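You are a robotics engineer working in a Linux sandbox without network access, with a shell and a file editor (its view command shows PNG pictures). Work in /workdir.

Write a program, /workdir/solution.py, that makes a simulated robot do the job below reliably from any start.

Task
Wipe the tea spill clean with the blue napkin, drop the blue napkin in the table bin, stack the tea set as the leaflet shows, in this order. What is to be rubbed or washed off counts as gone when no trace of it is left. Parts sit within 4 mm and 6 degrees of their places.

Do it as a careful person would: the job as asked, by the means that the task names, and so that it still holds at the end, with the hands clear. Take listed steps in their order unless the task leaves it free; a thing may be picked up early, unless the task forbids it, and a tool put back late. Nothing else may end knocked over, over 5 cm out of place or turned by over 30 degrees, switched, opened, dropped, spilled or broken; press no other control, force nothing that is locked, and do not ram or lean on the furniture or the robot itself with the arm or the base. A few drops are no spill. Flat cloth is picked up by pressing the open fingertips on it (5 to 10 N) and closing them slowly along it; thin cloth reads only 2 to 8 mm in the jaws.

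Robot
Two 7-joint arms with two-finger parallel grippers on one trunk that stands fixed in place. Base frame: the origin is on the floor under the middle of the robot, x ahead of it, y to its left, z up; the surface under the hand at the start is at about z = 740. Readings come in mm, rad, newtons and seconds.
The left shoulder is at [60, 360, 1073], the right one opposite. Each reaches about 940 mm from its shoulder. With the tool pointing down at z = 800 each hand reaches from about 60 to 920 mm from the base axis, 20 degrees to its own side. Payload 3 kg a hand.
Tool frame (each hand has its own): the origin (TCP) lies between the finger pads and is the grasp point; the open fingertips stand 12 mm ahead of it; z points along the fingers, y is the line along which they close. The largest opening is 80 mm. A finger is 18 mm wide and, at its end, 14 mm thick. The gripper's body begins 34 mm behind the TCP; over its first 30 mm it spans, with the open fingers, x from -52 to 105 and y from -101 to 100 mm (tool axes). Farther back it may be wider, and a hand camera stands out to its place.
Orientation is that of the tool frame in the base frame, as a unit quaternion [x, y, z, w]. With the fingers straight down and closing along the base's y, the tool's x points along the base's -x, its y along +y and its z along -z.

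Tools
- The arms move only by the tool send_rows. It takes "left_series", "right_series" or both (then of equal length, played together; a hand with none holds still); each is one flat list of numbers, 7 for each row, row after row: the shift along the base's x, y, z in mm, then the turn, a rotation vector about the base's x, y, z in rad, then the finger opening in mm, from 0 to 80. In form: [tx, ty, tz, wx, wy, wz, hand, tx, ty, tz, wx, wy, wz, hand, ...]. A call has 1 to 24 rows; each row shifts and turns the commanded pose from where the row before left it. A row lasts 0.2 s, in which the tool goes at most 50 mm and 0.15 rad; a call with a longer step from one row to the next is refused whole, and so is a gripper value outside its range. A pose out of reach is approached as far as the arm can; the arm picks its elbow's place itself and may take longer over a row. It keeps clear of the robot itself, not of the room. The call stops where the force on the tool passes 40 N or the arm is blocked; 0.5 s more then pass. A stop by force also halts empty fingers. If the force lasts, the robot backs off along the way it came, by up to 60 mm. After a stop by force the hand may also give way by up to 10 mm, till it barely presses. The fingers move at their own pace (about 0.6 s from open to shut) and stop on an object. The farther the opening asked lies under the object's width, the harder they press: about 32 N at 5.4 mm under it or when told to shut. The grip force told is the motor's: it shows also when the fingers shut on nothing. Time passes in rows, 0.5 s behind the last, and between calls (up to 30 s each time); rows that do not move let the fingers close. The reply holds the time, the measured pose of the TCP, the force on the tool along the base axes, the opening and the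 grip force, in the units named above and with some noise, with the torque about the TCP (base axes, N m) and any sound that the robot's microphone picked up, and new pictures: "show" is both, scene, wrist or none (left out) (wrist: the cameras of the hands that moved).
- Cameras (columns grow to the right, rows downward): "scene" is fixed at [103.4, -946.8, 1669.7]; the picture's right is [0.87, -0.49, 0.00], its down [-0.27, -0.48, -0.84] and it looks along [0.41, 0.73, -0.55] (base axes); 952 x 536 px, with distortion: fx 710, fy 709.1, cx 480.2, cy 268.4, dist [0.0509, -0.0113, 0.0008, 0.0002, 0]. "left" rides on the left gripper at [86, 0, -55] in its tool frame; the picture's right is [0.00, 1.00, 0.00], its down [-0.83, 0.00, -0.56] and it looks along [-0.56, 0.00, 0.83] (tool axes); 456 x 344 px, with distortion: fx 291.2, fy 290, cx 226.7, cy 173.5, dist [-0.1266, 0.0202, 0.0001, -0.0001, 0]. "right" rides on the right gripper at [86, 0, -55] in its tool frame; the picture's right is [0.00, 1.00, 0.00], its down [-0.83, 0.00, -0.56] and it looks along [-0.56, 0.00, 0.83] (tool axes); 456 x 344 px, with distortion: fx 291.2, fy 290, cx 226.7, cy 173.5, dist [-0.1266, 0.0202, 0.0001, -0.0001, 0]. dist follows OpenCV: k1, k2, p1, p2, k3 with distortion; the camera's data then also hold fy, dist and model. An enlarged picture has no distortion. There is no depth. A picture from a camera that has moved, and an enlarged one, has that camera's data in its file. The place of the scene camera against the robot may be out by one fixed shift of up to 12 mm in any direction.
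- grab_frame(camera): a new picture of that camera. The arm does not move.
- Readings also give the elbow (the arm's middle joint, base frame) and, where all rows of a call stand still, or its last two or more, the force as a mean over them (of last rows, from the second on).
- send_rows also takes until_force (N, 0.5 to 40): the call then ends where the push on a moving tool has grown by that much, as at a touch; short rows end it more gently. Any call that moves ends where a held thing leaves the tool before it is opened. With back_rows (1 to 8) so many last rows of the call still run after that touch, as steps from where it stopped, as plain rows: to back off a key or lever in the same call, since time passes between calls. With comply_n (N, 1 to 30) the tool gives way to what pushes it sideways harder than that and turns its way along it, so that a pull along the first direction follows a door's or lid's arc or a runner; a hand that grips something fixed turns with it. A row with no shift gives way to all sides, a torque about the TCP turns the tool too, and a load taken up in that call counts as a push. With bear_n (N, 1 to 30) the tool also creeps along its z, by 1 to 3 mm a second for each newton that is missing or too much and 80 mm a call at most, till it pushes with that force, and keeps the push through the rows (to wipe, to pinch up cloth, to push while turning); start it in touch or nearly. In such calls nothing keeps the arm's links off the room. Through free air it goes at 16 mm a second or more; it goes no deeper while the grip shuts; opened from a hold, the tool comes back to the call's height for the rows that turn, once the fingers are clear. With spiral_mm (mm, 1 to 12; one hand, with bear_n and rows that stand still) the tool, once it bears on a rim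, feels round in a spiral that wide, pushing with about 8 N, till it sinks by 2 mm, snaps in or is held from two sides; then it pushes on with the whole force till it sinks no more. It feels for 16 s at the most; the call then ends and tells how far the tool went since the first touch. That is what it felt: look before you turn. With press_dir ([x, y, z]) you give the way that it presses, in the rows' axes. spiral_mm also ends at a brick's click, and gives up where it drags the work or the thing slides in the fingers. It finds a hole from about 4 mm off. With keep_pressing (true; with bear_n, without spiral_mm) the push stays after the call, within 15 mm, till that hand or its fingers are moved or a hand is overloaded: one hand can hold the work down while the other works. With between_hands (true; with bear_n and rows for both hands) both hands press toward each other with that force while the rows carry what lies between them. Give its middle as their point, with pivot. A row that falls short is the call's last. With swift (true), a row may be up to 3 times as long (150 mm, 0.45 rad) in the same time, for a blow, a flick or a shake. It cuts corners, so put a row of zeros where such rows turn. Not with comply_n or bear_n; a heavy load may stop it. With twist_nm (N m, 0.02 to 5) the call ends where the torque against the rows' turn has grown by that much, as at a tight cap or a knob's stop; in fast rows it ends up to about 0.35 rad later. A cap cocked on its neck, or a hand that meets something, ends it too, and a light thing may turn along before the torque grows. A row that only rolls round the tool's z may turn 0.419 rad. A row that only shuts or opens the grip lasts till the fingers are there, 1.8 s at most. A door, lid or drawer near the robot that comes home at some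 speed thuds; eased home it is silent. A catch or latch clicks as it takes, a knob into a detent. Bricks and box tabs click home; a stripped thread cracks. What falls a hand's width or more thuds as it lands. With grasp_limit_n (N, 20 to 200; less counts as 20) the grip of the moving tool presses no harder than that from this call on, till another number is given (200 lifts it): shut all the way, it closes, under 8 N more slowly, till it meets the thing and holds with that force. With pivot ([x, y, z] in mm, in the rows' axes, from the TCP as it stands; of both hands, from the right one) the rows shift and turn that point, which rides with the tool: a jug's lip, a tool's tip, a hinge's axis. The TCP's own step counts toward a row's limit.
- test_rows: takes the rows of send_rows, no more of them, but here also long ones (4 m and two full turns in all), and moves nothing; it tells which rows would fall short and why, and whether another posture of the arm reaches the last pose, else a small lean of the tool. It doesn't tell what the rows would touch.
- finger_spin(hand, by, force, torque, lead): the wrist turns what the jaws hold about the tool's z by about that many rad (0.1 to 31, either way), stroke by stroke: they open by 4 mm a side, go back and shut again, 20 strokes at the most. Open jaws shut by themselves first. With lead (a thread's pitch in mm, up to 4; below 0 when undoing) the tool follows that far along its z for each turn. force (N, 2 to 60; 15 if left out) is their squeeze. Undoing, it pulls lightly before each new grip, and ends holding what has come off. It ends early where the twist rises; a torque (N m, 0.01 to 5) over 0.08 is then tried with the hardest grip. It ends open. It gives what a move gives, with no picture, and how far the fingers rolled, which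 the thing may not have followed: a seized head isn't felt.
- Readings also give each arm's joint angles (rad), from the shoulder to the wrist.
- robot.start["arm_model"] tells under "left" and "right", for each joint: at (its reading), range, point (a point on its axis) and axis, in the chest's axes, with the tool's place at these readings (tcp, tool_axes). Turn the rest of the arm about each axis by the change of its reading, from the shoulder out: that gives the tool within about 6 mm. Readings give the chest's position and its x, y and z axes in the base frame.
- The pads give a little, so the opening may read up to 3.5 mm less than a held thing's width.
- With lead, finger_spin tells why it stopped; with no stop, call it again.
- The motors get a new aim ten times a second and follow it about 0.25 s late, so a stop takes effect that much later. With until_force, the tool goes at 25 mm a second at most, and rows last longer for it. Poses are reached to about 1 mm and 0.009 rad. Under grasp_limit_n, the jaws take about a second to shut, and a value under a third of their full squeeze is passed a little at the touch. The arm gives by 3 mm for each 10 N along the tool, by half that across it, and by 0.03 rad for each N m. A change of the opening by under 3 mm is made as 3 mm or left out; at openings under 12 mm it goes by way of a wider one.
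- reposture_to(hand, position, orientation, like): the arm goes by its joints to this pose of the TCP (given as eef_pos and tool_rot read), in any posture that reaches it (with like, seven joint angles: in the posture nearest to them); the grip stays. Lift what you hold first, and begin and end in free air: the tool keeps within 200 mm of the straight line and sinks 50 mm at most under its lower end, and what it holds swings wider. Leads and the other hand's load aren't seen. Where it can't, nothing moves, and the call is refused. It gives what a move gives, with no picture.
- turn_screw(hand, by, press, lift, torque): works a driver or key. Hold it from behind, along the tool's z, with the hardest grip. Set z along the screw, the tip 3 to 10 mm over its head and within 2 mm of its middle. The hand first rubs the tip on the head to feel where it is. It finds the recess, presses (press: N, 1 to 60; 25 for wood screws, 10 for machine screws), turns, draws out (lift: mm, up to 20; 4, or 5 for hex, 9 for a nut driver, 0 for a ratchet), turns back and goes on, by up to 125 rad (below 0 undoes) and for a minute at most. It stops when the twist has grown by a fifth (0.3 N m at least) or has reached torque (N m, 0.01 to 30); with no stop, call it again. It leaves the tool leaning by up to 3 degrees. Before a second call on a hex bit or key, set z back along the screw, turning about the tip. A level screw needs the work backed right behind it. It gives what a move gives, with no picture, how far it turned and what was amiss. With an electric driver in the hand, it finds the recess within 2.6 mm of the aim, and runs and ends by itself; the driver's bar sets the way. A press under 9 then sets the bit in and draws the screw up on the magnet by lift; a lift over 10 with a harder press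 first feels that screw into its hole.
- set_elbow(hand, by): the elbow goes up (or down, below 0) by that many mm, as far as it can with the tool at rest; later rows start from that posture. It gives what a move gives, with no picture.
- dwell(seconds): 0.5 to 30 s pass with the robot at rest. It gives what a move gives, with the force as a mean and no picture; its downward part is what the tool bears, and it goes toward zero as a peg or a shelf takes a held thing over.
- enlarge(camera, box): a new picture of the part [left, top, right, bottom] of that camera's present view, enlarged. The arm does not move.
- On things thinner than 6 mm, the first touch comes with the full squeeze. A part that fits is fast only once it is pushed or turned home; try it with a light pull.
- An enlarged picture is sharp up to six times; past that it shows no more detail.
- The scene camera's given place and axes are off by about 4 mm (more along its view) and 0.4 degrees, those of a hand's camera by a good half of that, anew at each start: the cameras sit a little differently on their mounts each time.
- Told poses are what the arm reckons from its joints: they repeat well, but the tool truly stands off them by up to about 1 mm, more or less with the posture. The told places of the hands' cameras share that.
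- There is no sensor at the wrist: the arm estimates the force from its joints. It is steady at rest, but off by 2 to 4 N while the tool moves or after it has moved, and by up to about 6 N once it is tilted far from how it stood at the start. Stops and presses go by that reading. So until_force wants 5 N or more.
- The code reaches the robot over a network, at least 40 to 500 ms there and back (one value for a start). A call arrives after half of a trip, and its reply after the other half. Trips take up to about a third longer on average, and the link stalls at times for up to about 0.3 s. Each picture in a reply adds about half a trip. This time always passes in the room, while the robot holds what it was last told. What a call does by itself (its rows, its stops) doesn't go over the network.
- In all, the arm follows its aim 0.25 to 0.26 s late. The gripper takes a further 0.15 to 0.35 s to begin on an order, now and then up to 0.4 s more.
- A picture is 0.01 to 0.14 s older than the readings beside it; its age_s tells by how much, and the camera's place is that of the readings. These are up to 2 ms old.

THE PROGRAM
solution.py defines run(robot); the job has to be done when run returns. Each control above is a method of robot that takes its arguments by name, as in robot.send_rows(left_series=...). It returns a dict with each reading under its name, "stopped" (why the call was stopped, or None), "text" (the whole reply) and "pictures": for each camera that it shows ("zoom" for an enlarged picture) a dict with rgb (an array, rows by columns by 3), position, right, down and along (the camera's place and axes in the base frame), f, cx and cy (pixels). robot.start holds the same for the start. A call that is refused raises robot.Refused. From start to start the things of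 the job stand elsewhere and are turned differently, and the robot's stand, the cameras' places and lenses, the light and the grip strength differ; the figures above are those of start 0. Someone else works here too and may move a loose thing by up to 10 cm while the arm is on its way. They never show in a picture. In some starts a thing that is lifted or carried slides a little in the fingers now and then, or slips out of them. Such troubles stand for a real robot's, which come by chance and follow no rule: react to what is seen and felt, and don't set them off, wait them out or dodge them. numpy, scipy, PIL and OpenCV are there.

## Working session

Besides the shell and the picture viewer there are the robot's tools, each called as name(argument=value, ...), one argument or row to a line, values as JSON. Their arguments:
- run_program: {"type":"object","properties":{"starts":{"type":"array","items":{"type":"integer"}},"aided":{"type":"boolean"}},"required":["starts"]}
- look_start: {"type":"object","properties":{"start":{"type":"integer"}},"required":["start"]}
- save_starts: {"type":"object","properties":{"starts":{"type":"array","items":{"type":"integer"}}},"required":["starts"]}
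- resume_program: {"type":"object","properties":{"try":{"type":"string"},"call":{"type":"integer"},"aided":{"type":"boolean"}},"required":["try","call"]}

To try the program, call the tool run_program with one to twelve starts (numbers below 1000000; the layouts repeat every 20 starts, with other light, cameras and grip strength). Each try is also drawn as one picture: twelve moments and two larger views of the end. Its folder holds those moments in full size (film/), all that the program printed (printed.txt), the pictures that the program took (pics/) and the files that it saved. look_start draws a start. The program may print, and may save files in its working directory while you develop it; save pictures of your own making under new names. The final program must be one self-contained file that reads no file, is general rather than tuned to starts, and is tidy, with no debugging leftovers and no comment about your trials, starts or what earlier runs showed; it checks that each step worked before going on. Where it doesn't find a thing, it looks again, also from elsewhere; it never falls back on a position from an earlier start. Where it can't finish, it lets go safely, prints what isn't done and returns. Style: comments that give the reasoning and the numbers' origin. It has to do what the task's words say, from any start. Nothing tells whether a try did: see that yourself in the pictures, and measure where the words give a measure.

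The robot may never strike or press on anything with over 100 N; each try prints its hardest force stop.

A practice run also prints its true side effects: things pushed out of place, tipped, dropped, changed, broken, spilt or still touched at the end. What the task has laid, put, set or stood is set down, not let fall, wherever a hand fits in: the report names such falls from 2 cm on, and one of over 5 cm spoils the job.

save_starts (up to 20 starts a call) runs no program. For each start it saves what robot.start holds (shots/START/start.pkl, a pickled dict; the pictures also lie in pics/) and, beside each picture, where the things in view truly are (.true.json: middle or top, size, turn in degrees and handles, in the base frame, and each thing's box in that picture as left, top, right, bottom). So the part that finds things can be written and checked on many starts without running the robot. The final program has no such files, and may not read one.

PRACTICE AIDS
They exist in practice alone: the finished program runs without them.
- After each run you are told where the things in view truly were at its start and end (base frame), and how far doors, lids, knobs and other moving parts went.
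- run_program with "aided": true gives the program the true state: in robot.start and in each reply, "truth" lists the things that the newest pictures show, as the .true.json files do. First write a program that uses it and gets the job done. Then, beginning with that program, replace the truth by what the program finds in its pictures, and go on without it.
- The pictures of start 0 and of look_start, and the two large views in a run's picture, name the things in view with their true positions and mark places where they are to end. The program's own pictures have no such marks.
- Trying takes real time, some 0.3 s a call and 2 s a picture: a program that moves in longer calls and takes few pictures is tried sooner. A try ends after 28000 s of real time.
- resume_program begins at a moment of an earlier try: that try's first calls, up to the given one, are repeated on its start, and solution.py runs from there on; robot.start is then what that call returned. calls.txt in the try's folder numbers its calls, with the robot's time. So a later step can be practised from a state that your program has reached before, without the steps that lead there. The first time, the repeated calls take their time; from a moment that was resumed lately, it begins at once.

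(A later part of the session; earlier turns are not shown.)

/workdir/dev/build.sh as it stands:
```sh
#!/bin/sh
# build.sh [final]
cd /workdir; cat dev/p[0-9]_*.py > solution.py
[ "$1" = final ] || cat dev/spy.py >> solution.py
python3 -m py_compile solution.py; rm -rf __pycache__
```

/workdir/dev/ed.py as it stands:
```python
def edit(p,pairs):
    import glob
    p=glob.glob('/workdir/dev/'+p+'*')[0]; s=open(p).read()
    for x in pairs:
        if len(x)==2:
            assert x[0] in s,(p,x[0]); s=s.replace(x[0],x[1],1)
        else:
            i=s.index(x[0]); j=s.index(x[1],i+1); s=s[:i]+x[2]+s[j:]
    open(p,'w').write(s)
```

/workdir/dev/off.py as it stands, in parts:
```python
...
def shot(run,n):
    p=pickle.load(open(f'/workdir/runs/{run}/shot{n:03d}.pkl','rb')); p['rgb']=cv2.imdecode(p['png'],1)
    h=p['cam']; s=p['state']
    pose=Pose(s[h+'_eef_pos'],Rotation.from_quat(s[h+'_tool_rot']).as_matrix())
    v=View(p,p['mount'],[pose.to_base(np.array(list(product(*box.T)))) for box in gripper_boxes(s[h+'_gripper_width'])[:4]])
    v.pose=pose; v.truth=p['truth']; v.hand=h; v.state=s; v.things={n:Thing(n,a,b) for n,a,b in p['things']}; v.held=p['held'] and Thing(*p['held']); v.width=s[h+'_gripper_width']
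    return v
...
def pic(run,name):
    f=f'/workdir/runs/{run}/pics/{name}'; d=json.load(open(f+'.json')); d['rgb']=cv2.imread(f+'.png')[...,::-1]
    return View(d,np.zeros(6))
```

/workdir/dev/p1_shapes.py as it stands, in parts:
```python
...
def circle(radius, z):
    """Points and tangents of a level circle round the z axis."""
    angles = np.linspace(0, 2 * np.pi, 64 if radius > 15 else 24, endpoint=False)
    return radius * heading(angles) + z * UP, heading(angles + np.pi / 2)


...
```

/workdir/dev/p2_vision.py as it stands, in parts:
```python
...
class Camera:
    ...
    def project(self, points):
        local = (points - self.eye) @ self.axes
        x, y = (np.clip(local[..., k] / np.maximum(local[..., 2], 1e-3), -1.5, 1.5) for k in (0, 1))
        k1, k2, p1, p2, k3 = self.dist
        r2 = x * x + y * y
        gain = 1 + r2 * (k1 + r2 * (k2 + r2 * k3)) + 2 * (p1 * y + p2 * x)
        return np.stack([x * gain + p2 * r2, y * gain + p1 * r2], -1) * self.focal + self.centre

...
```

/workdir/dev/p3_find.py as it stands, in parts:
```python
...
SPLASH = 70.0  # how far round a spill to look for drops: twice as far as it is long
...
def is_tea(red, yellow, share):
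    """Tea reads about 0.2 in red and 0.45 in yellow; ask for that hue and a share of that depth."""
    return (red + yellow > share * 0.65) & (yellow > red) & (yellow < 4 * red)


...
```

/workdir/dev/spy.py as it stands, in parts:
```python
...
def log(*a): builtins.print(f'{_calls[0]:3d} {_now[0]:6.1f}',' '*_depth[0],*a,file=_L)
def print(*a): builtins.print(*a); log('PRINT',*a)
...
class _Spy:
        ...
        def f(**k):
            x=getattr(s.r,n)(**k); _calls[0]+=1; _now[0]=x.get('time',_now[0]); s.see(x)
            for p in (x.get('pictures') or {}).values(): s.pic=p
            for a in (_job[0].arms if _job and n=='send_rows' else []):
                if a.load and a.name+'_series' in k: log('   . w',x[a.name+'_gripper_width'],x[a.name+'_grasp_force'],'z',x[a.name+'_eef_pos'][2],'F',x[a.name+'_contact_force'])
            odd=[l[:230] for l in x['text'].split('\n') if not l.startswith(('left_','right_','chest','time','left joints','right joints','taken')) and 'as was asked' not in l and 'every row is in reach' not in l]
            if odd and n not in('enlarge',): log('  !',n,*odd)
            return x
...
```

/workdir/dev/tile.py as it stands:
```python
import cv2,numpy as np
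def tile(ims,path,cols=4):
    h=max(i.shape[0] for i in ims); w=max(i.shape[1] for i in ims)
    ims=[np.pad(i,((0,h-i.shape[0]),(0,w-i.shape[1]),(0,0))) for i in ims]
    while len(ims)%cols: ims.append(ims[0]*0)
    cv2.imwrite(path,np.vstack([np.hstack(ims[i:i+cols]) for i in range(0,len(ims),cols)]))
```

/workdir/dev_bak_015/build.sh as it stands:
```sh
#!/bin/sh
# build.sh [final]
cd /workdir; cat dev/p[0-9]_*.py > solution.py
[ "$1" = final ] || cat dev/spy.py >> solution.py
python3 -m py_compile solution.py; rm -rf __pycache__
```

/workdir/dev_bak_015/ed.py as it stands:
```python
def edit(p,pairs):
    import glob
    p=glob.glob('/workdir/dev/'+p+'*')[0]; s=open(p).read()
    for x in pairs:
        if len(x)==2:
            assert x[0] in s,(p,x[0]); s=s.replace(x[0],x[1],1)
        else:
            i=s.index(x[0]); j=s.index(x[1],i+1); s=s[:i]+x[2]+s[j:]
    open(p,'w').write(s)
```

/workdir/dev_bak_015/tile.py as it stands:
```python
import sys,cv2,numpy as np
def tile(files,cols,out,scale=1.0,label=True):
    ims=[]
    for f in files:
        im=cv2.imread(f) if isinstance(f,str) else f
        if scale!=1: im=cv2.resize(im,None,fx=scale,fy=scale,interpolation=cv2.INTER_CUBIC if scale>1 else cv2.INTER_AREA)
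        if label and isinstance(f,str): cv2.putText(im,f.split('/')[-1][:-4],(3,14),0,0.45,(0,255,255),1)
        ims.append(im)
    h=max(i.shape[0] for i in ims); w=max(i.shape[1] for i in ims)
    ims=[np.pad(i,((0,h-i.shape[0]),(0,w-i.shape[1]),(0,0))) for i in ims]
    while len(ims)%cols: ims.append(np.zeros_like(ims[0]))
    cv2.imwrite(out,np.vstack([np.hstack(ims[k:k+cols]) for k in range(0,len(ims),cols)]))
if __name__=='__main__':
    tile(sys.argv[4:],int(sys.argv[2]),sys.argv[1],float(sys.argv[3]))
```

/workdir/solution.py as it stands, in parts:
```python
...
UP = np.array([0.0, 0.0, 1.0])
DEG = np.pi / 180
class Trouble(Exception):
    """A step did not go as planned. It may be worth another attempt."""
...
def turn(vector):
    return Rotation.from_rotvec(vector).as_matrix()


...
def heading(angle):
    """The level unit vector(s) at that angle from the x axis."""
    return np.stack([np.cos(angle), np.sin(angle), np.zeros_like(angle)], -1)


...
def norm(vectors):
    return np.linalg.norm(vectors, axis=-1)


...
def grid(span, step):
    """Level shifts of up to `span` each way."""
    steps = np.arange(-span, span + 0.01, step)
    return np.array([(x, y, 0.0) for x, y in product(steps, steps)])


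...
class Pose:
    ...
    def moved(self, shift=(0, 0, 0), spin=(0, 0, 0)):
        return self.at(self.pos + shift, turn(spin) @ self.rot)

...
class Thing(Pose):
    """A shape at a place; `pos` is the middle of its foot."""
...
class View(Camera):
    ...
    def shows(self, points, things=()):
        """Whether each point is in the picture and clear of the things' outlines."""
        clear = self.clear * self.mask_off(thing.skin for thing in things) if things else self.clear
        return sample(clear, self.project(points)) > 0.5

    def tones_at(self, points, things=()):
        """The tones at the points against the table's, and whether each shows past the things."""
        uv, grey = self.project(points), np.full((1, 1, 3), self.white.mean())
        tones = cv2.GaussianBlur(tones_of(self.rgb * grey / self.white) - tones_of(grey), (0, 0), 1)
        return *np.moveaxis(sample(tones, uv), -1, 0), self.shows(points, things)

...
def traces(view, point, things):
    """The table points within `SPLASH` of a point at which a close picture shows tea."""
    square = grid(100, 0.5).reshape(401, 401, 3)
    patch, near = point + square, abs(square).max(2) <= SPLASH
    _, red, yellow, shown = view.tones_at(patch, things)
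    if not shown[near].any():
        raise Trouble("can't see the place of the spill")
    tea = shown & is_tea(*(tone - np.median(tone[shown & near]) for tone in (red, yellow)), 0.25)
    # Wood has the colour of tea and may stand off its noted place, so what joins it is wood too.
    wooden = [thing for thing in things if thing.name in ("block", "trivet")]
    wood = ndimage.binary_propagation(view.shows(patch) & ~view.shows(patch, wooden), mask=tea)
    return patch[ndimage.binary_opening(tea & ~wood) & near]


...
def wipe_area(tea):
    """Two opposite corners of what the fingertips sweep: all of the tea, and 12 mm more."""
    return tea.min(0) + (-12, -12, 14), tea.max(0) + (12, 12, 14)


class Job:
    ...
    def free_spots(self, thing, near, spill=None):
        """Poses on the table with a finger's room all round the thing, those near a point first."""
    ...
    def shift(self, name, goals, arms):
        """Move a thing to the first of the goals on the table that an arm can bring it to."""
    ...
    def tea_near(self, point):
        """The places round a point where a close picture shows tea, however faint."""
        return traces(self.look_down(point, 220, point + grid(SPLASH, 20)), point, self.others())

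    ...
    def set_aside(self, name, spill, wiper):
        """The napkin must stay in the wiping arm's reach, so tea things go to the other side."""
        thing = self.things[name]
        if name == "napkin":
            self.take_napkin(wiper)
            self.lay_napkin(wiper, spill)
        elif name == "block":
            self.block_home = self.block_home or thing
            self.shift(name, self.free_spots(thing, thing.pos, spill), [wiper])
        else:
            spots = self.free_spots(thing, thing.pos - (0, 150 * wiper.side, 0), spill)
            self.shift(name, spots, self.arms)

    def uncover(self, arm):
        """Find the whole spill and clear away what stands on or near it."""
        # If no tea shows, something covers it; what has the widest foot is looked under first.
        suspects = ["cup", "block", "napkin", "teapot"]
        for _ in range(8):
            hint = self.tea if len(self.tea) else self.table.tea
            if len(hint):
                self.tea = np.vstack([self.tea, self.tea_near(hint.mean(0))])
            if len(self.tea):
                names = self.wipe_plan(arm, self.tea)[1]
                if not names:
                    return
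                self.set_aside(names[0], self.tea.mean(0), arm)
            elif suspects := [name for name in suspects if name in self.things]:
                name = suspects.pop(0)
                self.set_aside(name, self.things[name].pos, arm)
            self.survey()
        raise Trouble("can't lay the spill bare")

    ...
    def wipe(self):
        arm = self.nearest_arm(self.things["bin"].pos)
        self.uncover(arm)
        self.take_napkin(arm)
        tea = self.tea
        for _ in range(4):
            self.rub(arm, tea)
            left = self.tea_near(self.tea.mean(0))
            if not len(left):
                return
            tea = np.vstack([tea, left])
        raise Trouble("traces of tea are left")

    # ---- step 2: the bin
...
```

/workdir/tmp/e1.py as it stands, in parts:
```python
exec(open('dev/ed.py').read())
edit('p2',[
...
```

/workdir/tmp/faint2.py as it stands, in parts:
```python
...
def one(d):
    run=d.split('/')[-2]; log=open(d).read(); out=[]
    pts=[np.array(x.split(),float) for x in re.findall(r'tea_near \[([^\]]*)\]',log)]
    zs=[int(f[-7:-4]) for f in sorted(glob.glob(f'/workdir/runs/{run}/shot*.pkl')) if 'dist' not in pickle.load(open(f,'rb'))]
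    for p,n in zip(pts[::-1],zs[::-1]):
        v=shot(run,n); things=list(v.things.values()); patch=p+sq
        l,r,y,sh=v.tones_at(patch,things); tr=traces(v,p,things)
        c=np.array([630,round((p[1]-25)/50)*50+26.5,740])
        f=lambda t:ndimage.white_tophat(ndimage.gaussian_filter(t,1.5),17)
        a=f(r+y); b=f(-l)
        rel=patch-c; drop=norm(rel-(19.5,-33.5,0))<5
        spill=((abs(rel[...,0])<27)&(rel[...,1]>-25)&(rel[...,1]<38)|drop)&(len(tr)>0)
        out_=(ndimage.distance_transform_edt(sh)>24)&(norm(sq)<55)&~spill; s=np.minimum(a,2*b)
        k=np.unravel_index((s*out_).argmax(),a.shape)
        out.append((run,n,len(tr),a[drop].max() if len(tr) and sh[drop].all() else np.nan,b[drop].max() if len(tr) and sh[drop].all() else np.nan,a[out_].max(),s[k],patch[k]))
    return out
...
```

View /workdir/tmp/cmp2.png

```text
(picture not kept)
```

```bash
cd /workdir && sed -i 's/^sq=.*/sq=grid(100,0.5).reshape(401,401,3)/; s/out_=sh&~spill;/out_=(ndimage.distance_transform_edt(sh)>24)\&(norm(sq)<55)\&~spill;/' tmp/faint2.py && python tmp/faint2.py
```

```text
drop tint [0.073 0.076 0.086 0.094 0.097 0.098]
drop dark [0.038 0.044 0.052 0.059 0.066 0.138]
false tint [0.008 0.01  0.019 0.043 0.066 0.08 ]
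false both [0.008 0.009 0.017 0.041 0.066 0.08 ]
```

View /workdir/tmp/cmp2.png

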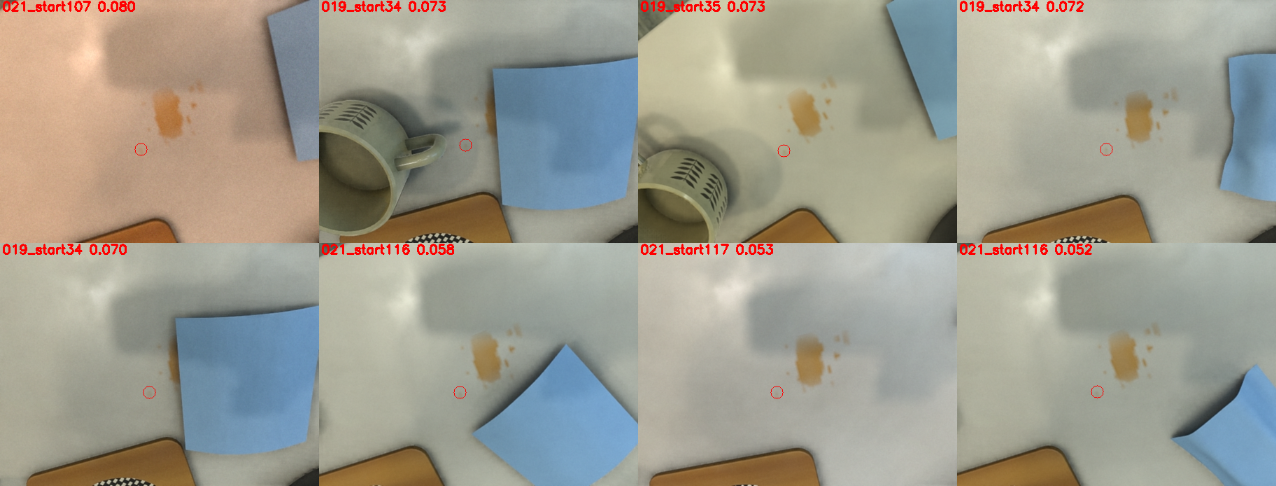

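```bash
cd /workdir && sed -i 's/(19.5,-33.5,0))<5/(19.5,-33.5,0))<9/' tmp/faint2.py && python tmp/faint2.py && python - <<'EOF'
exec(open('dev/ed.py').read())
edit('p3',[('''    return patch[ndimage.binary_opening(tea & ~wood) & near]
''','''    # The finest drops, of a ninth of that depth, only stand out from the table right round them.
    # Grain and glints make under half as much, but the outlines of things make more.
    tint = ndimage.white_tophat(ndimage.gaussian_filter(red + yellow, 1.5), 17)
    drops = (tint > 0.06) & (ndimage.distance_transform_edt(shown, 0.5) > 12) & (norm(square) < 55)
    return patch[(ndimage.binary_opening(tea) & near | drops) & ~ndimage.maximum_filter(wood, 13)]
''')])
EOF
dev/build.sh final; awk 'length>100' solution.py; sed -n '/^def traces/,/^# ----/p' solution.py
cat > tmp/cmp3.py <<'EOF'
import sys; sys.dont_write_bytecode=True; sys.path.insert(0,'/workdir/dev')
from off import *
import re
from multiprocessing import Pool
def one(d):
    run=d.split('/')[-2]; log=open(d).read(); out=[]; rng=np.random.default_rng(len(log))
    pts=[np.array(x.split(),float) for x in re.findall(r'tea_near \[([^\]]*)\]',log)]
    zs=[int(f[-7:-4]) for f in sorted(glob.glob(f'/workdir/runs/{run}/shot*.pkl')) if 'dist' not in pickle.load(open(f,'rb'))]
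    for p,n in zip(pts[::-1],zs[::-1]):
        v=shot(run,n); c=np.array([630,round((p[1]-25)/50)*50+26.5,740])
        for err in (0,6,6,12):
            things=[t.moved(err*heading(rng.uniform(0,7))) for t in v.things.values()]
            t0=time.process_time(); tr=traces(v,p,things)-c
            bad=((abs(tr[:,0])>30)|(abs(tr[:,1])>43)).sum() if v.hand=='left' else len(tr)
            out.append((run,n,err,len(tr),bad,(tr.min(0),tr.max(0)) if len(tr)>2500 else None,time.process_time()-t0))
    return out
ds=[d for d in sorted(glob.glob('/workdir/runs/*/log.txt')) if int(d.split('/')[-2][:3])>=17]
R=[r for o in Pool(8).map(one,ds) for r in o]
print(len(R),'cpu',np.mean([r[6] for r in R])); print('false',[r[:5] for r in R if r[4]])
E=np.array([r[5] for r in R if r[5] is not None and r[2]==0]); print(len(E),np.percentile(E[...,:2].reshape(len(E),4),[0,10,50,90,100],axis=0))
for run,name,c,th in [('036_start223','116_zoom',225,[('trivet',785,119,98),('block',645,365,0)]),('037_start238','125_zoom',125,[('trivet',761,-10,-92),('block',645,265,0)]),('037_start237','155_zoom',225,[('trivet',776,129,-92),('block',580,140,-7)])]:
    v=pic(run,name); print(run,[len(traces(v,np.array([630,c+1.5,740]),[Thing(n,(x,y,740),turn(a*DEG*UP)).moved(10*heading(k*np.pi/4)) for n,x,y,a in th])) for k in range(8)])
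EOF
python tmp/cmp3.py
```

```text
drop tint [0.073 0.077 0.086 0.094 0.097 0.098]
drop dark [0.038 0.044 0.051 0.058 0.065 0.25 ]
false tint [0.008 0.009 0.014 0.02  0.026 0.05 ]
false both [0.008 0.008 0.012 0.018 0.021 0.037]
def traces(view, point, things):
    """The table points within `SPLASH` of a point at which a close picture shows tea."""
    square = grid(100, 0.5).reshape(401, 401, 3)
    patch, near = point + square, abs(square).max(2) <= SPLASH
    _, red, yellow, shown = view.tones_at(patch, things)
    if not shown[near].any():
        raise Trouble("can't see the place of the spill")
    tea = shown & is_tea(*(tone - np.median(tone[shown & near]) for tone in (red, yellow)), 0.25)
    # Wood has the colour of tea and may stand off its noted place, so what joins it is wood too.
    wooden = [thing for thing in things if thing.name in ("block", "trivet")]
    wood = ndimage.binary_propagation(view.shows(patch) & ~view.shows(patch, wooden), mask=tea)
    # The finest drops, of a ninth of that depth, only stand out from the table right round them.
    # Grain and glints make under half as much, but the outlines of things make more.
    tint = ndimage.white_tophat(ndimage.gaussian_filter(red + yellow, 1.5), 17)
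    drops = (tint > 0.06) & (ndimage.distance_transform_edt(shown, 0.5) > 12) & (norm(square) < 55)
    return patch[(ndimage.binary_opening(tea) & near | drops) & ~ndimage.maximum_filter(wood, 13)]


# -------------------------------------------------------------------- arms
580 cpu 0.1059950079724138
false [('035_start9', 8, 6, 3449, np.int64(42))]
84 [[-20.9 -35.7  19.4  30.8]
 [-20.2 -34.7  20.   31.3]
 [-19.2 -33.5  21.1  32.5]
 [-18.  -31.2  22.3  33.6]
 [-16.5 -11.2  23.2  34.7]]
036_start223 [0, 0, 0, 0, 0, 0, 0, 0]
037_start238 [0, 0, 0, 0, 0, 0, 0, 0]
037_start237 [0, 0, 0, 0, 0, 0, 0, 0]
```

```bash
cd /workdir && cat > tmp/cmp4.py <<'EOF'
import sys; sys.dont_write_bytecode=True; sys.path.insert(0,'/workdir/dev')
from off import *
v=shot('035_start9',8); p=np.array([630,76.5,740.]); ims=[]
for k in range(8):
    tr=traces(v,p,[t.moved(6*heading(k*np.pi/4)) for t in v.things.values()])
    im=v.rgb[...,::-1].copy()
    for u in v.project(tr): cv2.circle(im,tuple(np.int32(u)),1,(0,0,255))
    ims.append(cv2.resize(im,None,fx=.7,fy=.7))
tile(ims,'/workdir/tmp/cmp2.png',4)
EOF
python tmp/cmp4.py
```

```text
(no output)
```

View /workdir/tmp/cmp2.png

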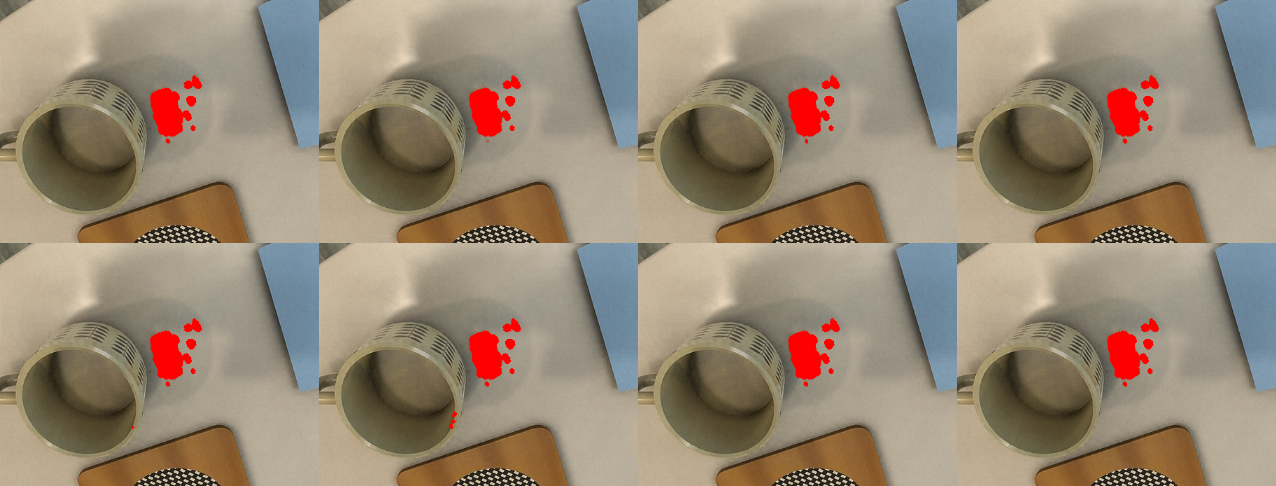

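```bash
cd /workdir && python - <<'EOF'
exec(open('dev/ed.py').read())
p='/workdir/dev/p3_find.py'; s=open(p).read(); i=s.index('def traces('); tail=s[s.index('    return patch[(ndimage.binary_opening(tea)'):].split('\n',1)[1]
s=s[:i]+'''def traces(view, point, things):
    """The table points within `SPLASH` of a point at which a close picture shows tea."""
    square = grid(100, 0.5).reshape(401, 401, 3)
    patch, near = point + square, abs(square).max(2) <= SPLASH
    light, red, yellow, shown = view.tones_at(patch, things)
    if not shown[near].any():
        raise Trouble("can't see the place of the spill")
    tea = shown & is_tea(*(tone - np.median(tone[shown & near]) for tone in (red, yellow)), 0.25)
    # Wood has the colour of tea and may stand off its noted place, so what joins it is wood too.
    wooden = [thing for thing in things if thing.name in ("block", "trivet")]
    wood = ndimage.binary_propagation(view.shows(patch) & ~view.shows(patch, wooden), mask=tea)
    # The finest drops only show against the table right round them, as 0.08 browner and 0.05
    # darker. Grain makes a third of that, but outlines make more, so only open table counts.
    browner, darker = (ndimage.white_tophat(ndimage.gaussian_filter(tone, 1.5), 17)
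                       for tone in (red + yellow, -light))
    open_table = (ndimage.distance_transform_edt(shown, 0.5) > 12) & (norm(square) < 0.75 * SPLASH)
    drops = open_table & (browner > 0.06) & (darker > 0.03)
    return patch[(ndimage.binary_opening(tea) & near | drops) & ~ndimage.maximum_filter(wood, 13)]
'''+tail
open(p,'w').write(s)
edit('p5',[
('''all of the tea, and 12 mm more."""
    return tea.min(0) + (-12, -12, 14), tea.max(0) + (12, 12, 14)''','''all tea, and half a tip's width more."""
    return tea.min(0) + (-9, -9, 14), tea.max(0) + (9, 9, 14)'''),
('''                self.tea = np.vstack([self.tea, self.tea_near(hint.mean(0))])
''','''                # The newest look is the clearest, unless most of the tea is wiped or covered now.
                seen = self.tea_near(hint.mean(0))
                self.tea = seen if 2 * len(seen) > len(self.tea) else np.vstack([self.tea, seen])
'''),
('''            self.shift(name, self.free_spots(thing, thing.pos, spill), [wiper])
''','''            spots = self.free_spots(thing, thing.pos + (0, 50 * wiper.side, 0), spill)
            self.shift(name, spots, [wiper])
'''),
('''        raise Trouble("traces of tea are left")
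''','''        # A speck that outlasts the spill by three rubs is a mark of the table or of the light.
        if len(left) > len(self.tea) / 50:
            raise Trouble("traces of tea are left")
        print("A speck near the spill does not rub off; taking it for a mark of the table.")
'''),
])
EOF
dev/build.sh final; awk 'length>100' solution.py; python tmp/cmp3.py; dev/build.sh
```

```text
580 cpu 0.12228228266034483
false [('035_start9', 8, 6, 3352, np.int64(42))]
84 [[-20.9 -35.7  16.8  30.3]
 [-20.2 -34.7  20.   31.2]
 [-19.2 -33.5  21.   32.5]
 [-18.  -18.9  22.2  33.3]
 [-16.5 -11.1  23.2  34.7]]
036_start223 [0, 0, 0, 0, 0, 0, 0, 0]
037_start238 [0, 0, 0, 0, 0, 0, 0, 0]
037_start237 [0, 0, 0, 0, 0, 0, 0, 0]
```

run_program(
  starts=[237,238,223,257,262,248,253,254,256,259,255,251],
)

```text
start 237: the program ran to its end; ended at 478 s after 309 calls; force stops 0; side effects: none; picture: runs/038_start237/film.png
truly, at the start (base frame, mm): blue napkin middle [617.0, 267.0, 759.0], its own corners [[569.0, 326.0, 750.0], [556.0, 221.0, 752.0], [665.0, 209.0, 751.0], [678.0, 313.0, 751.0]], 100% lying open; square trivet middle [776.0, 129.0, 743.0], turned -92.0 degrees; tea cup middle [641.0, 139.0, 773.0], turned -88.0 degrees; teapot middle [758.0, -161.0, 777.0], turned 57.0 degrees; tea strainer middle [611.0, -220.0, 771.0], turned 148.0 degrees; teapot lid middle [599.0, -73.0, 756.0], turned -31.0 degrees
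truly, at the end (base frame, mm): square trivet middle [776.0, 129.0, 743.0], turned -92.0 degrees; tea cup middle [775.0, 112.0, 780.0], turned -92.0 degrees; teapot middle [777.0, 131.0, 841.0], turned -92.0 degrees; tea strainer middle [776.0, 129.0, 857.0], turned 176.0 degrees; teapot lid middle [776.0, 129.0, 897.0], turned -3.0 degrees
Done.

start 238: the program ran to its end; ended at 383 s after 241 calls; force stops 0; side effects: none; picture: runs/038_start238/film.png
truly, at the start (base frame, mm): blue napkin middle [645.0, 265.0, 759.0], its own corners [[590.0, 317.0, 750.0], [590.0, 212.0, 752.0], [700.0, 212.0, 751.0], [700.0, 318.0, 751.0]], 100% lying open; tea spill middle [630.0, 125.0, 740.0], turned 0.0 degrees; square trivet middle [761.0, -10.0, 743.0], turned -92.0 degrees; tea cup middle [599.0, 5.0, 773.0], turned 125.0 degrees; teapot middle [708.0, -254.0, 777.0], turned 84.0 degrees; tea strainer middle [546.0, -239.0, 771.0], turned 56.0 degrees; teapot lid middle [597.0, -119.0, 756.0], turned -10.0 degrees
truly, at the end (base frame, mm): blue napkin middle [910.0, 270.0, 755.0], its own corners [[866.0, 272.0, 788.0], [924.0, 221.0, 750.0], [973.0, 286.0, 756.0], [890.0, 318.0, 750.0]], 49% lying open; table bin top [924.0, 274.0, 744.0], turned 5.0 degrees; square trivet middle [761.0, -10.0, 743.0], turned -92.0 degrees; tea cup middle [761.0, -27.0, 780.0], turned -91.0 degrees; teapot middle [761.0, -8.0, 841.0], turned -92.0 degrees; tea strainer middle [759.0, -9.0, 857.0], turned 70.0 degrees; teapot lid middle [758.0, -8.0, 897.0], turned -12.0 degrees
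Done.

start 223: the program ran to its end; ended at 437 s after 283 calls; force stops 0; side effects: none; picture: runs/038_start223/film.png
truly, at the start (base frame, mm): blue napkin middle [645.0, 365.0, 759.0], its own corners [[590.0, 417.0, 750.0], [590.0, 312.0, 752.0], [700.0, 312.0, 751.0], [700.0, 418.0, 751.0]], 100% lying open; square trivet middle [785.0, 119.0, 743.0], turned 98.0 degrees; tea cup middle [617.0, 214.0, 773.0], turned 170.0 degrees; teapot middle [731.0, -148.0, 777.0], turned -63.0 degrees; tea strainer middle [597.0, -85.0, 771.0], turned -103.0 degrees; teapot lid middle [616.0, 53.0, 756.0], turned 13.0 degrees
truly, at the end (base frame, mm): blue napkin middle [898.0, 357.0, 752.0], its own corners [[861.0, 319.0, 744.0], [917.0, 308.0, 745.0], [960.0, 385.0, 764.0], [878.0, 408.0, 744.0]], 58% lying open; square trivet middle [785.0, 119.0, 743.0], turned 98.0 degrees; tea cup middle [788.0, 103.0, 780.0], turned -82.0 degrees; teapot middle [786.0, 121.0, 841.0], turned -83.0 degrees; tea strainer middle [788.0, 120.0, 857.0], turned -80.0 degrees; teapot lid middle [787.0, 120.0, 897.0], turned 20.0 degrees; napkin rest middle [645.0, 365.0, 751.0], turned -90.0 degrees
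Done.

start 257: the program ran to its end; ended at 475 s after 309 calls; force stops 0; side effects: none; picture: runs/038_start257/film.png
truly, at the start (base frame, mm): blue napkin middle [617.0, 267.0, 759.0], its own corners [[569.0, 326.0, 750.0], [556.0, 221.0, 752.0], [665.0, 209.0, 751.0], [678.0, 313.0, 751.0]], 100% lying open; tea spill middle [630.0, 225.0, 740.0], turned 0.0 degrees; square trivet middle [776.0, 129.0, 743.0], turned -92.0 degrees; tea cup middle [641.0, 139.0, 773.0], turned -88.0 degrees; teapot middle [758.0, -161.0, 777.0], turned 57.0 degrees; tea strainer middle [611.0, -220.0, 771.0], turned 148.0 degrees; teapot lid middle [599.0, -73.0, 756.0], turned -31.0 degrees
truly, at the end (base frame, mm): blue napkin middle [863.0, 375.0, 752.0], its own corners [[815.0, 359.0, 773.0], [854.0, 329.0, 747.0], [918.0, 360.0, 744.0], [877.0, 427.0, 762.0]], 54% lying open; square trivet middle [776.0, 127.0, 743.0], turned -92.0 degrees; tea cup middle [776.0, 108.0, 780.0], turned -90.0 degrees; teapot middle [776.0, 128.0, 841.0], turned -92.0 degrees; tea strainer middle [776.0, 127.0, 857.0], turned 176.0 degrees; teapot lid middle [776.0, 126.0, 897.0], turned -3.0 degrees
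Done.

start 262: the program ran to its end; ended at 562 s after 326 calls; force stops 0; side effects: none; picture: runs/038_start262/film.png
truly, at the start (base frame, mm): blue napkin middle [621.0, 52.0, 759.0], its own corners [[553.0, 87.0, 750.0], [583.0, -14.0, 752.0], [688.0, 18.0, 751.0], [658.0, 118.0, 751.0]], 100% lying open; square trivet middle [776.0, -53.0, 743.0], turned 179.0 degrees; tea cup middle [606.0, -80.0, 773.0], turned -53.0 degrees; teapot middle [789.0, -254.0, 777.0], turned -99.0 degrees; tea strainer middle [612.0, -343.0, 771.0], turned -14.0 degrees; teapot lid middle [669.0, -245.0, 756.0], turned -5.0 degrees
truly, at the end (base frame, mm): blue napkin middle [907.0, 194.0, 752.0], its own corners [[857.0, 189.0, 753.0], [891.0, 142.0, 747.0], [957.0, 193.0, 764.0], [918.0, 247.0, 751.0]], 52% lying open; square trivet middle [776.0, -53.0, 743.0], turned 179.0 degrees; tea cup middle [776.0, -70.0, 780.0], turned -91.0 degrees; teapot middle [777.0, -52.0, 841.0], turned -91.0 degrees; tea strainer middle [777.0, -53.0, 857.0], turned 0.0 degrees; teapot lid middle [777.0, -53.0, 897.0], turned 10.0 degrees
Trying to stack the tea set: the lid has slid too far in the fingers to be carried
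Done.

start 248: the program ran to its end; ended at 732 s after 419 calls; force stops 0; side effects: none; picture: runs/038_start248/film.png
truly, at the start (base frame, mm): blue napkin middle [645.0, 125.0, 759.0], its own corners [[578.0, 161.0, 750.0], [607.0, 59.0, 752.0], [712.0, 89.0, 751.0], [684.0, 191.0, 751.0]], 100% lying open; table bin top [803.0, 211.0, 744.0], turned 4.0 degrees; square trivet middle [803.0, -81.0, 743.0], turned 81.0 degrees; tea cup middle [619.0, -10.0, 773.0], turned -30.0 degrees; teapot middle [797.0, -300.0, 777.0], turned -27.0 degrees; tea strainer middle [595.0, -352.0, 771.0], turned -80.0 degrees; teapot lid middle [655.0, -147.0, 756.0], turned 7.0 degrees; table bin middle [803.0, 211.0, 790.0], turned 4.0 degrees
truly, at the end (base frame, mm): blue napkin middle [800.0, 209.0, 754.0], its own corners [[761.0, 213.0, 787.0], [795.0, 158.0, 749.0], [850.0, 187.0, 749.0], [813.0, 232.0, 768.0]], 42% lying open; table bin top [803.0, 211.0, 744.0], turned 4.0 degrees; square trivet middle [803.0, -81.0, 743.0], turned 81.0 degrees; tea cup middle [801.0, -97.0, 780.0], turned -100.0 degrees; teapot middle [804.0, -78.0, 841.0], turned -99.0 degrees; tea strainer middle [804.0, -81.0, 857.0], turned -60.0 degrees; teapot lid middle [804.0, -81.0, 897.0], turned -4.0 degrees
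Trying to put the napkin's block back: stopped in row 5 (left hand): the held thing left the tool; the commanded pose is now the measured one
Trying to put the napkin's block back: stopped in row 7 (left hand): the held thing left the tool; the commanded pose is now the measured one
Trying to stack the tea set: the cup is not where it should be
Trying to stack the tea set: the lid has slid too far in the fingers to be carried
Done.

start 253: the program ran to its end; ended at 427 s after 288 calls; force stops 0; side effects: none; picture: runs/038_start253/film.png
truly, at the start (base frame, mm): blue napkin middle [615.0, 104.0, 759.0], its own corners [[540.0, 116.0, 750.0], [599.0, 29.0, 752.0], [690.0, 91.0, 751.0], [631.0, 178.0, 751.0]], 100% lying open; table bin top [832.0, 212.0, 744.0], turned -17.0 degrees; square trivet middle [789.0, -3.0, 743.0], turned -92.0 degrees; tea cup middle [614.0, -27.0, 773.0], turned -103.0 degrees; teapot middle [757.0, -323.0, 777.0], turned -80.0 degrees; tea strainer middle [736.0, -140.0, 771.0], turned -162.0 degrees; teapot lid middle [606.0, -193.0, 756.0], turned -26.0 degrees; table bin middle [832.0, 212.0, 790.0], turned -17.0 degrees
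truly, at the end (base frame, mm): blue napkin middle [840.0, 207.0, 754.0], its own corners [[794.0, 205.0, 751.0], [836.0, 175.0, 784.0], [876.0, 210.0, 786.0], [837.0, 249.0, 744.0]], 39% lying open; square trivet middle [789.0, -3.0, 743.0], turned -92.0 degrees; tea cup middle [789.0, -20.0, 780.0], turned -92.0 degrees; teapot middle [790.0, -1.0, 841.0], turned -92.0 degrees; tea strainer middle [789.0, -3.0, 857.0], turned -163.0 degrees; teapot lid middle [788.0, -3.0, 897.0], turned -28.0 degrees
Done.

start 254: the program ran to its end; ended at 1020 s after 551 calls; force stops 0; side effects: none; picture: runs/038_start254/film.png
truly, at the start (base frame, mm): blue napkin middle [656.0, 274.0, 759.0], its own corners [[610.0, 334.0, 750.0], [594.0, 230.0, 752.0], [702.0, 213.0, 751.0], [719.0, 317.0, 751.0]], 100% lying open; tea spill middle [630.0, 225.0, 740.0], turned 0.0 degrees; square trivet middle [773.0, 135.0, 743.0], turned -87.0 degrees; tea cup middle [630.0, 130.0, 773.0], turned 89.0 degrees; teapot middle [704.0, -57.0, 777.0], turned 98.0 degrees; tea strainer middle [802.0, -202.0, 771.0], turned -10.0 degrees; teapot lid middle [598.0, -6.0, 756.0], turned -1.0 degrees
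truly, at the end (base frame, mm): blue napkin middle [850.0, 345.0, 755.0], its own corners [[802.0, 330.0, 748.0], [879.0, 300.0, 762.0], [900.0, 357.0, 746.0], [836.0, 368.0, 789.0]], 43% lying open; square trivet middle [773.0, 135.0, 743.0], turned -87.0 degrees; tea cup middle [775.0, 118.0, 780.0], turned -87.0 degrees; teapot middle [773.0, 136.0, 841.0], turned -87.0 degrees; tea strainer middle [774.0, 135.0, 857.0], turned 19.0 degrees; teapot lid middle [775.0, 136.0, 897.0], turned 23.0 degrees
Trying to put the napkin's block back: stopped in row 24 (left hand): the held thing left the tool; the commanded pose is now the measured one
Trying to stack the tea set: stopped in row 7 (left hand): the held thing left the tool; the commanded pose is now the measured one
Trying to stack the tea set: the lid has slid too far in the fingers to be carried
Done.

start 256: the program ran to its end; ended at 492 s after 303 calls; force stops 0; side effects: none; picture: runs/038_start256/film.png
truly, at the start (base frame, mm): blue napkin middle [709.0, 162.0, 759.0], its own corners [[638.0, 188.0, 750.0], [681.0, 91.0, 752.0], [781.0, 136.0, 751.0], [739.0, 233.0, 751.0]], 100% lying open; tea spill middle [630.0, 125.0, 740.0], turned 0.0 degrees; square trivet middle [750.0, -40.0, 743.0], turned 87.0 degrees; tea cup middle [575.0, 100.0, 773.0], turned 121.0 degrees; teapot middle [734.0, -284.0, 777.0], turned 145.0 degrees; tea strainer middle [578.0, -254.0, 771.0], turned -38.0 degrees; teapot lid middle [603.0, -58.0, 756.0], turned -83.0 degrees
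truly, at the end (base frame, mm): square trivet middle [750.0, -40.0, 743.0], turned 87.0 degrees; tea cup middle [749.0, -58.0, 780.0], turned -93.0 degrees; teapot middle [750.0, -39.0, 841.0], turned -93.0 degrees; tea strainer middle [749.0, -40.0, 857.0], turned -26.0 degrees; teapot lid middle [750.0, -40.0, 897.0], turned -86.0 degrees
Done.

start 259: the program ran to its end; ended at 640 s after 390 calls; force stops 0; side effects: none; picture: runs/038_start259/film.png
truly, at the start (base frame, mm): blue napkin middle [713.0, 172.0, 759.0], its own corners [[650.0, 213.0, 750.0], [669.0, 110.0, 752.0], [777.0, 130.0, 751.0], [758.0, 234.0, 751.0]], 100% lying open; tea spill middle [630.0, 125.0, 740.0], turned 0.0 degrees; table bin top [924.0, 245.0, 744.0], turned 1.0 degrees; square trivet middle [748.0, -64.0, 743.0], turned -178.0 degrees; tea cup middle [585.0, 88.0, 773.0], turned 82.0 degrees; teapot middle [748.0, -273.0, 777.0], turned 38.0 degrees; tea strainer middle [593.0, -267.0, 771.0], turned -128.0 degrees; teapot lid middle [587.0, -114.0, 756.0], turned -29.0 degrees; napkin rest middle [713.0, 172.0, 751.0], turned -80.0 degrees
truly, at the end (base frame, mm): blue napkin middle [941.0, 284.0, 752.0], its own corners [[876.0, 281.0, 750.0], [939.0, 232.0, 754.0], [975.0, 308.0, 771.0], [946.0, 323.0, 765.0]], 51% lying open; table bin top [924.0, 245.0, 744.0], turned 1.0 degrees; square trivet middle [748.0, -64.0, 743.0], turned -178.0 degrees; tea cup middle [749.0, -82.0, 780.0], turned -88.0 degrees; teapot middle [748.0, -62.0, 841.0], turned -89.0 degrees; tea strainer middle [747.0, -64.0, 857.0], turned -112.0 degrees; teapot lid middle [747.0, -64.0, 897.0], turned -26.0 degrees
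Trying to wipe the spill: the cup is not where it should be
Trying to stack the tea set: stopped in row 5 (right hand): the held thing left the tool; the commanded pose is now the measured one
Done.

start 255: the program ran to its end; ended at 368 s after 226 calls; force stops 0; side effects: none; picture: runs/038_start255/film.png
truly, at the start (base frame, mm): blue napkin middle [645.0, 165.0, 759.0], its own corners [[590.0, 217.0, 750.0], [590.0, 112.0, 752.0], [700.0, 112.0, 751.0], [700.0, 218.0, 751.0]], 100% lying open; tea spill middle [630.0, 25.0, 740.0], turned 0.0 degrees; table bin top [856.0, 137.0, 744.0], turned 10.0 degrees; square trivet middle [787.0, -87.0, 743.0], turned -85.0 degrees; tea cup middle [613.0, -106.0, 773.0], turned -173.0 degrees; teapot middle [736.0, -337.0, 777.0], turned 102.0 degrees; tea strainer middle [560.0, -403.0, 771.0], turned -105.0 degrees; teapot lid middle [589.0, -264.0, 756.0], turned -12.0 degrees; table bin middle [856.0, 137.0, 790.0], turned 10.0 degrees
truly, at the end (base frame, mm): blue napkin middle [840.0, 146.0, 751.0], its own corners [[777.0, 160.0, 744.0], [835.0, 93.0, 744.0], [903.0, 145.0, 744.0], [846.0, 197.0, 749.0]], 58% lying open; table bin top [856.0, 137.0, 744.0], turned 10.0 degrees; square trivet middle [787.0, -87.0, 743.0], turned -85.0 degrees; tea cup middle [788.0, -104.0, 780.0], turned -84.0 degrees; teapot middle [787.0, -85.0, 841.0], turned -84.0 degrees; tea strainer middle [787.0, -86.0, 857.0], turned -85.0 degrees; teapot lid middle [786.0, -87.0, 897.0], turned -6.0 degrees
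Trying to wipe the spill: the cup is not where it should be
Done.

start 251: the program ran to its end; ended at 473 s after 288 calls; force stops 0; side effects: none; picture: runs/038_start251/film.png
truly, at the start (base frame, mm): blue napkin middle [771.0, 269.0, 759.0], its own corners [[755.0, 343.0, 750.0], [696.0, 256.0, 752.0], [787.0, 195.0, 751.0], [846.0, 282.0, 751.0]], 100% lying open; tea spill middle [630.0, 225.0, 740.0], turned 0.0 degrees; table bin top [946.0, 371.0, 744.0], turned -8.0 degrees; square trivet middle [789.0, 98.0, 743.0], turned -98.0 degrees; tea cup middle [606.0, 140.0, 773.0], turned -30.0 degrees; teapot middle [778.0, -112.0, 777.0], turned 125.0 degrees; tea strainer middle [613.0, -196.0, 771.0], turned 158.0 degrees; teapot lid middle [612.0, -19.0, 756.0], turned -8.0 degrees
truly, at the end (base frame, mm): blue napkin middle [918.0, 364.0, 751.0], its own corners [[884.0, 322.0, 746.0], [956.0, 326.0, 744.0], [976.0, 382.0, 745.0], [879.0, 408.0, 745.0]], 55% lying open; table bin top [946.0, 371.0, 744.0], turned -8.0 degrees; square trivet middle [789.0, 98.0, 743.0], turned -98.0 degrees; tea cup middle [786.0, 82.0, 780.0], turned -97.0 degrees; teapot middle [789.0, 99.0, 841.0], turned -98.0 degrees; tea strainer middle [787.0, 97.0, 857.0], turned -179.0 degrees; teapot lid middle [786.0, 97.0, 897.0], turned 14.0 degrees
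Done.
```

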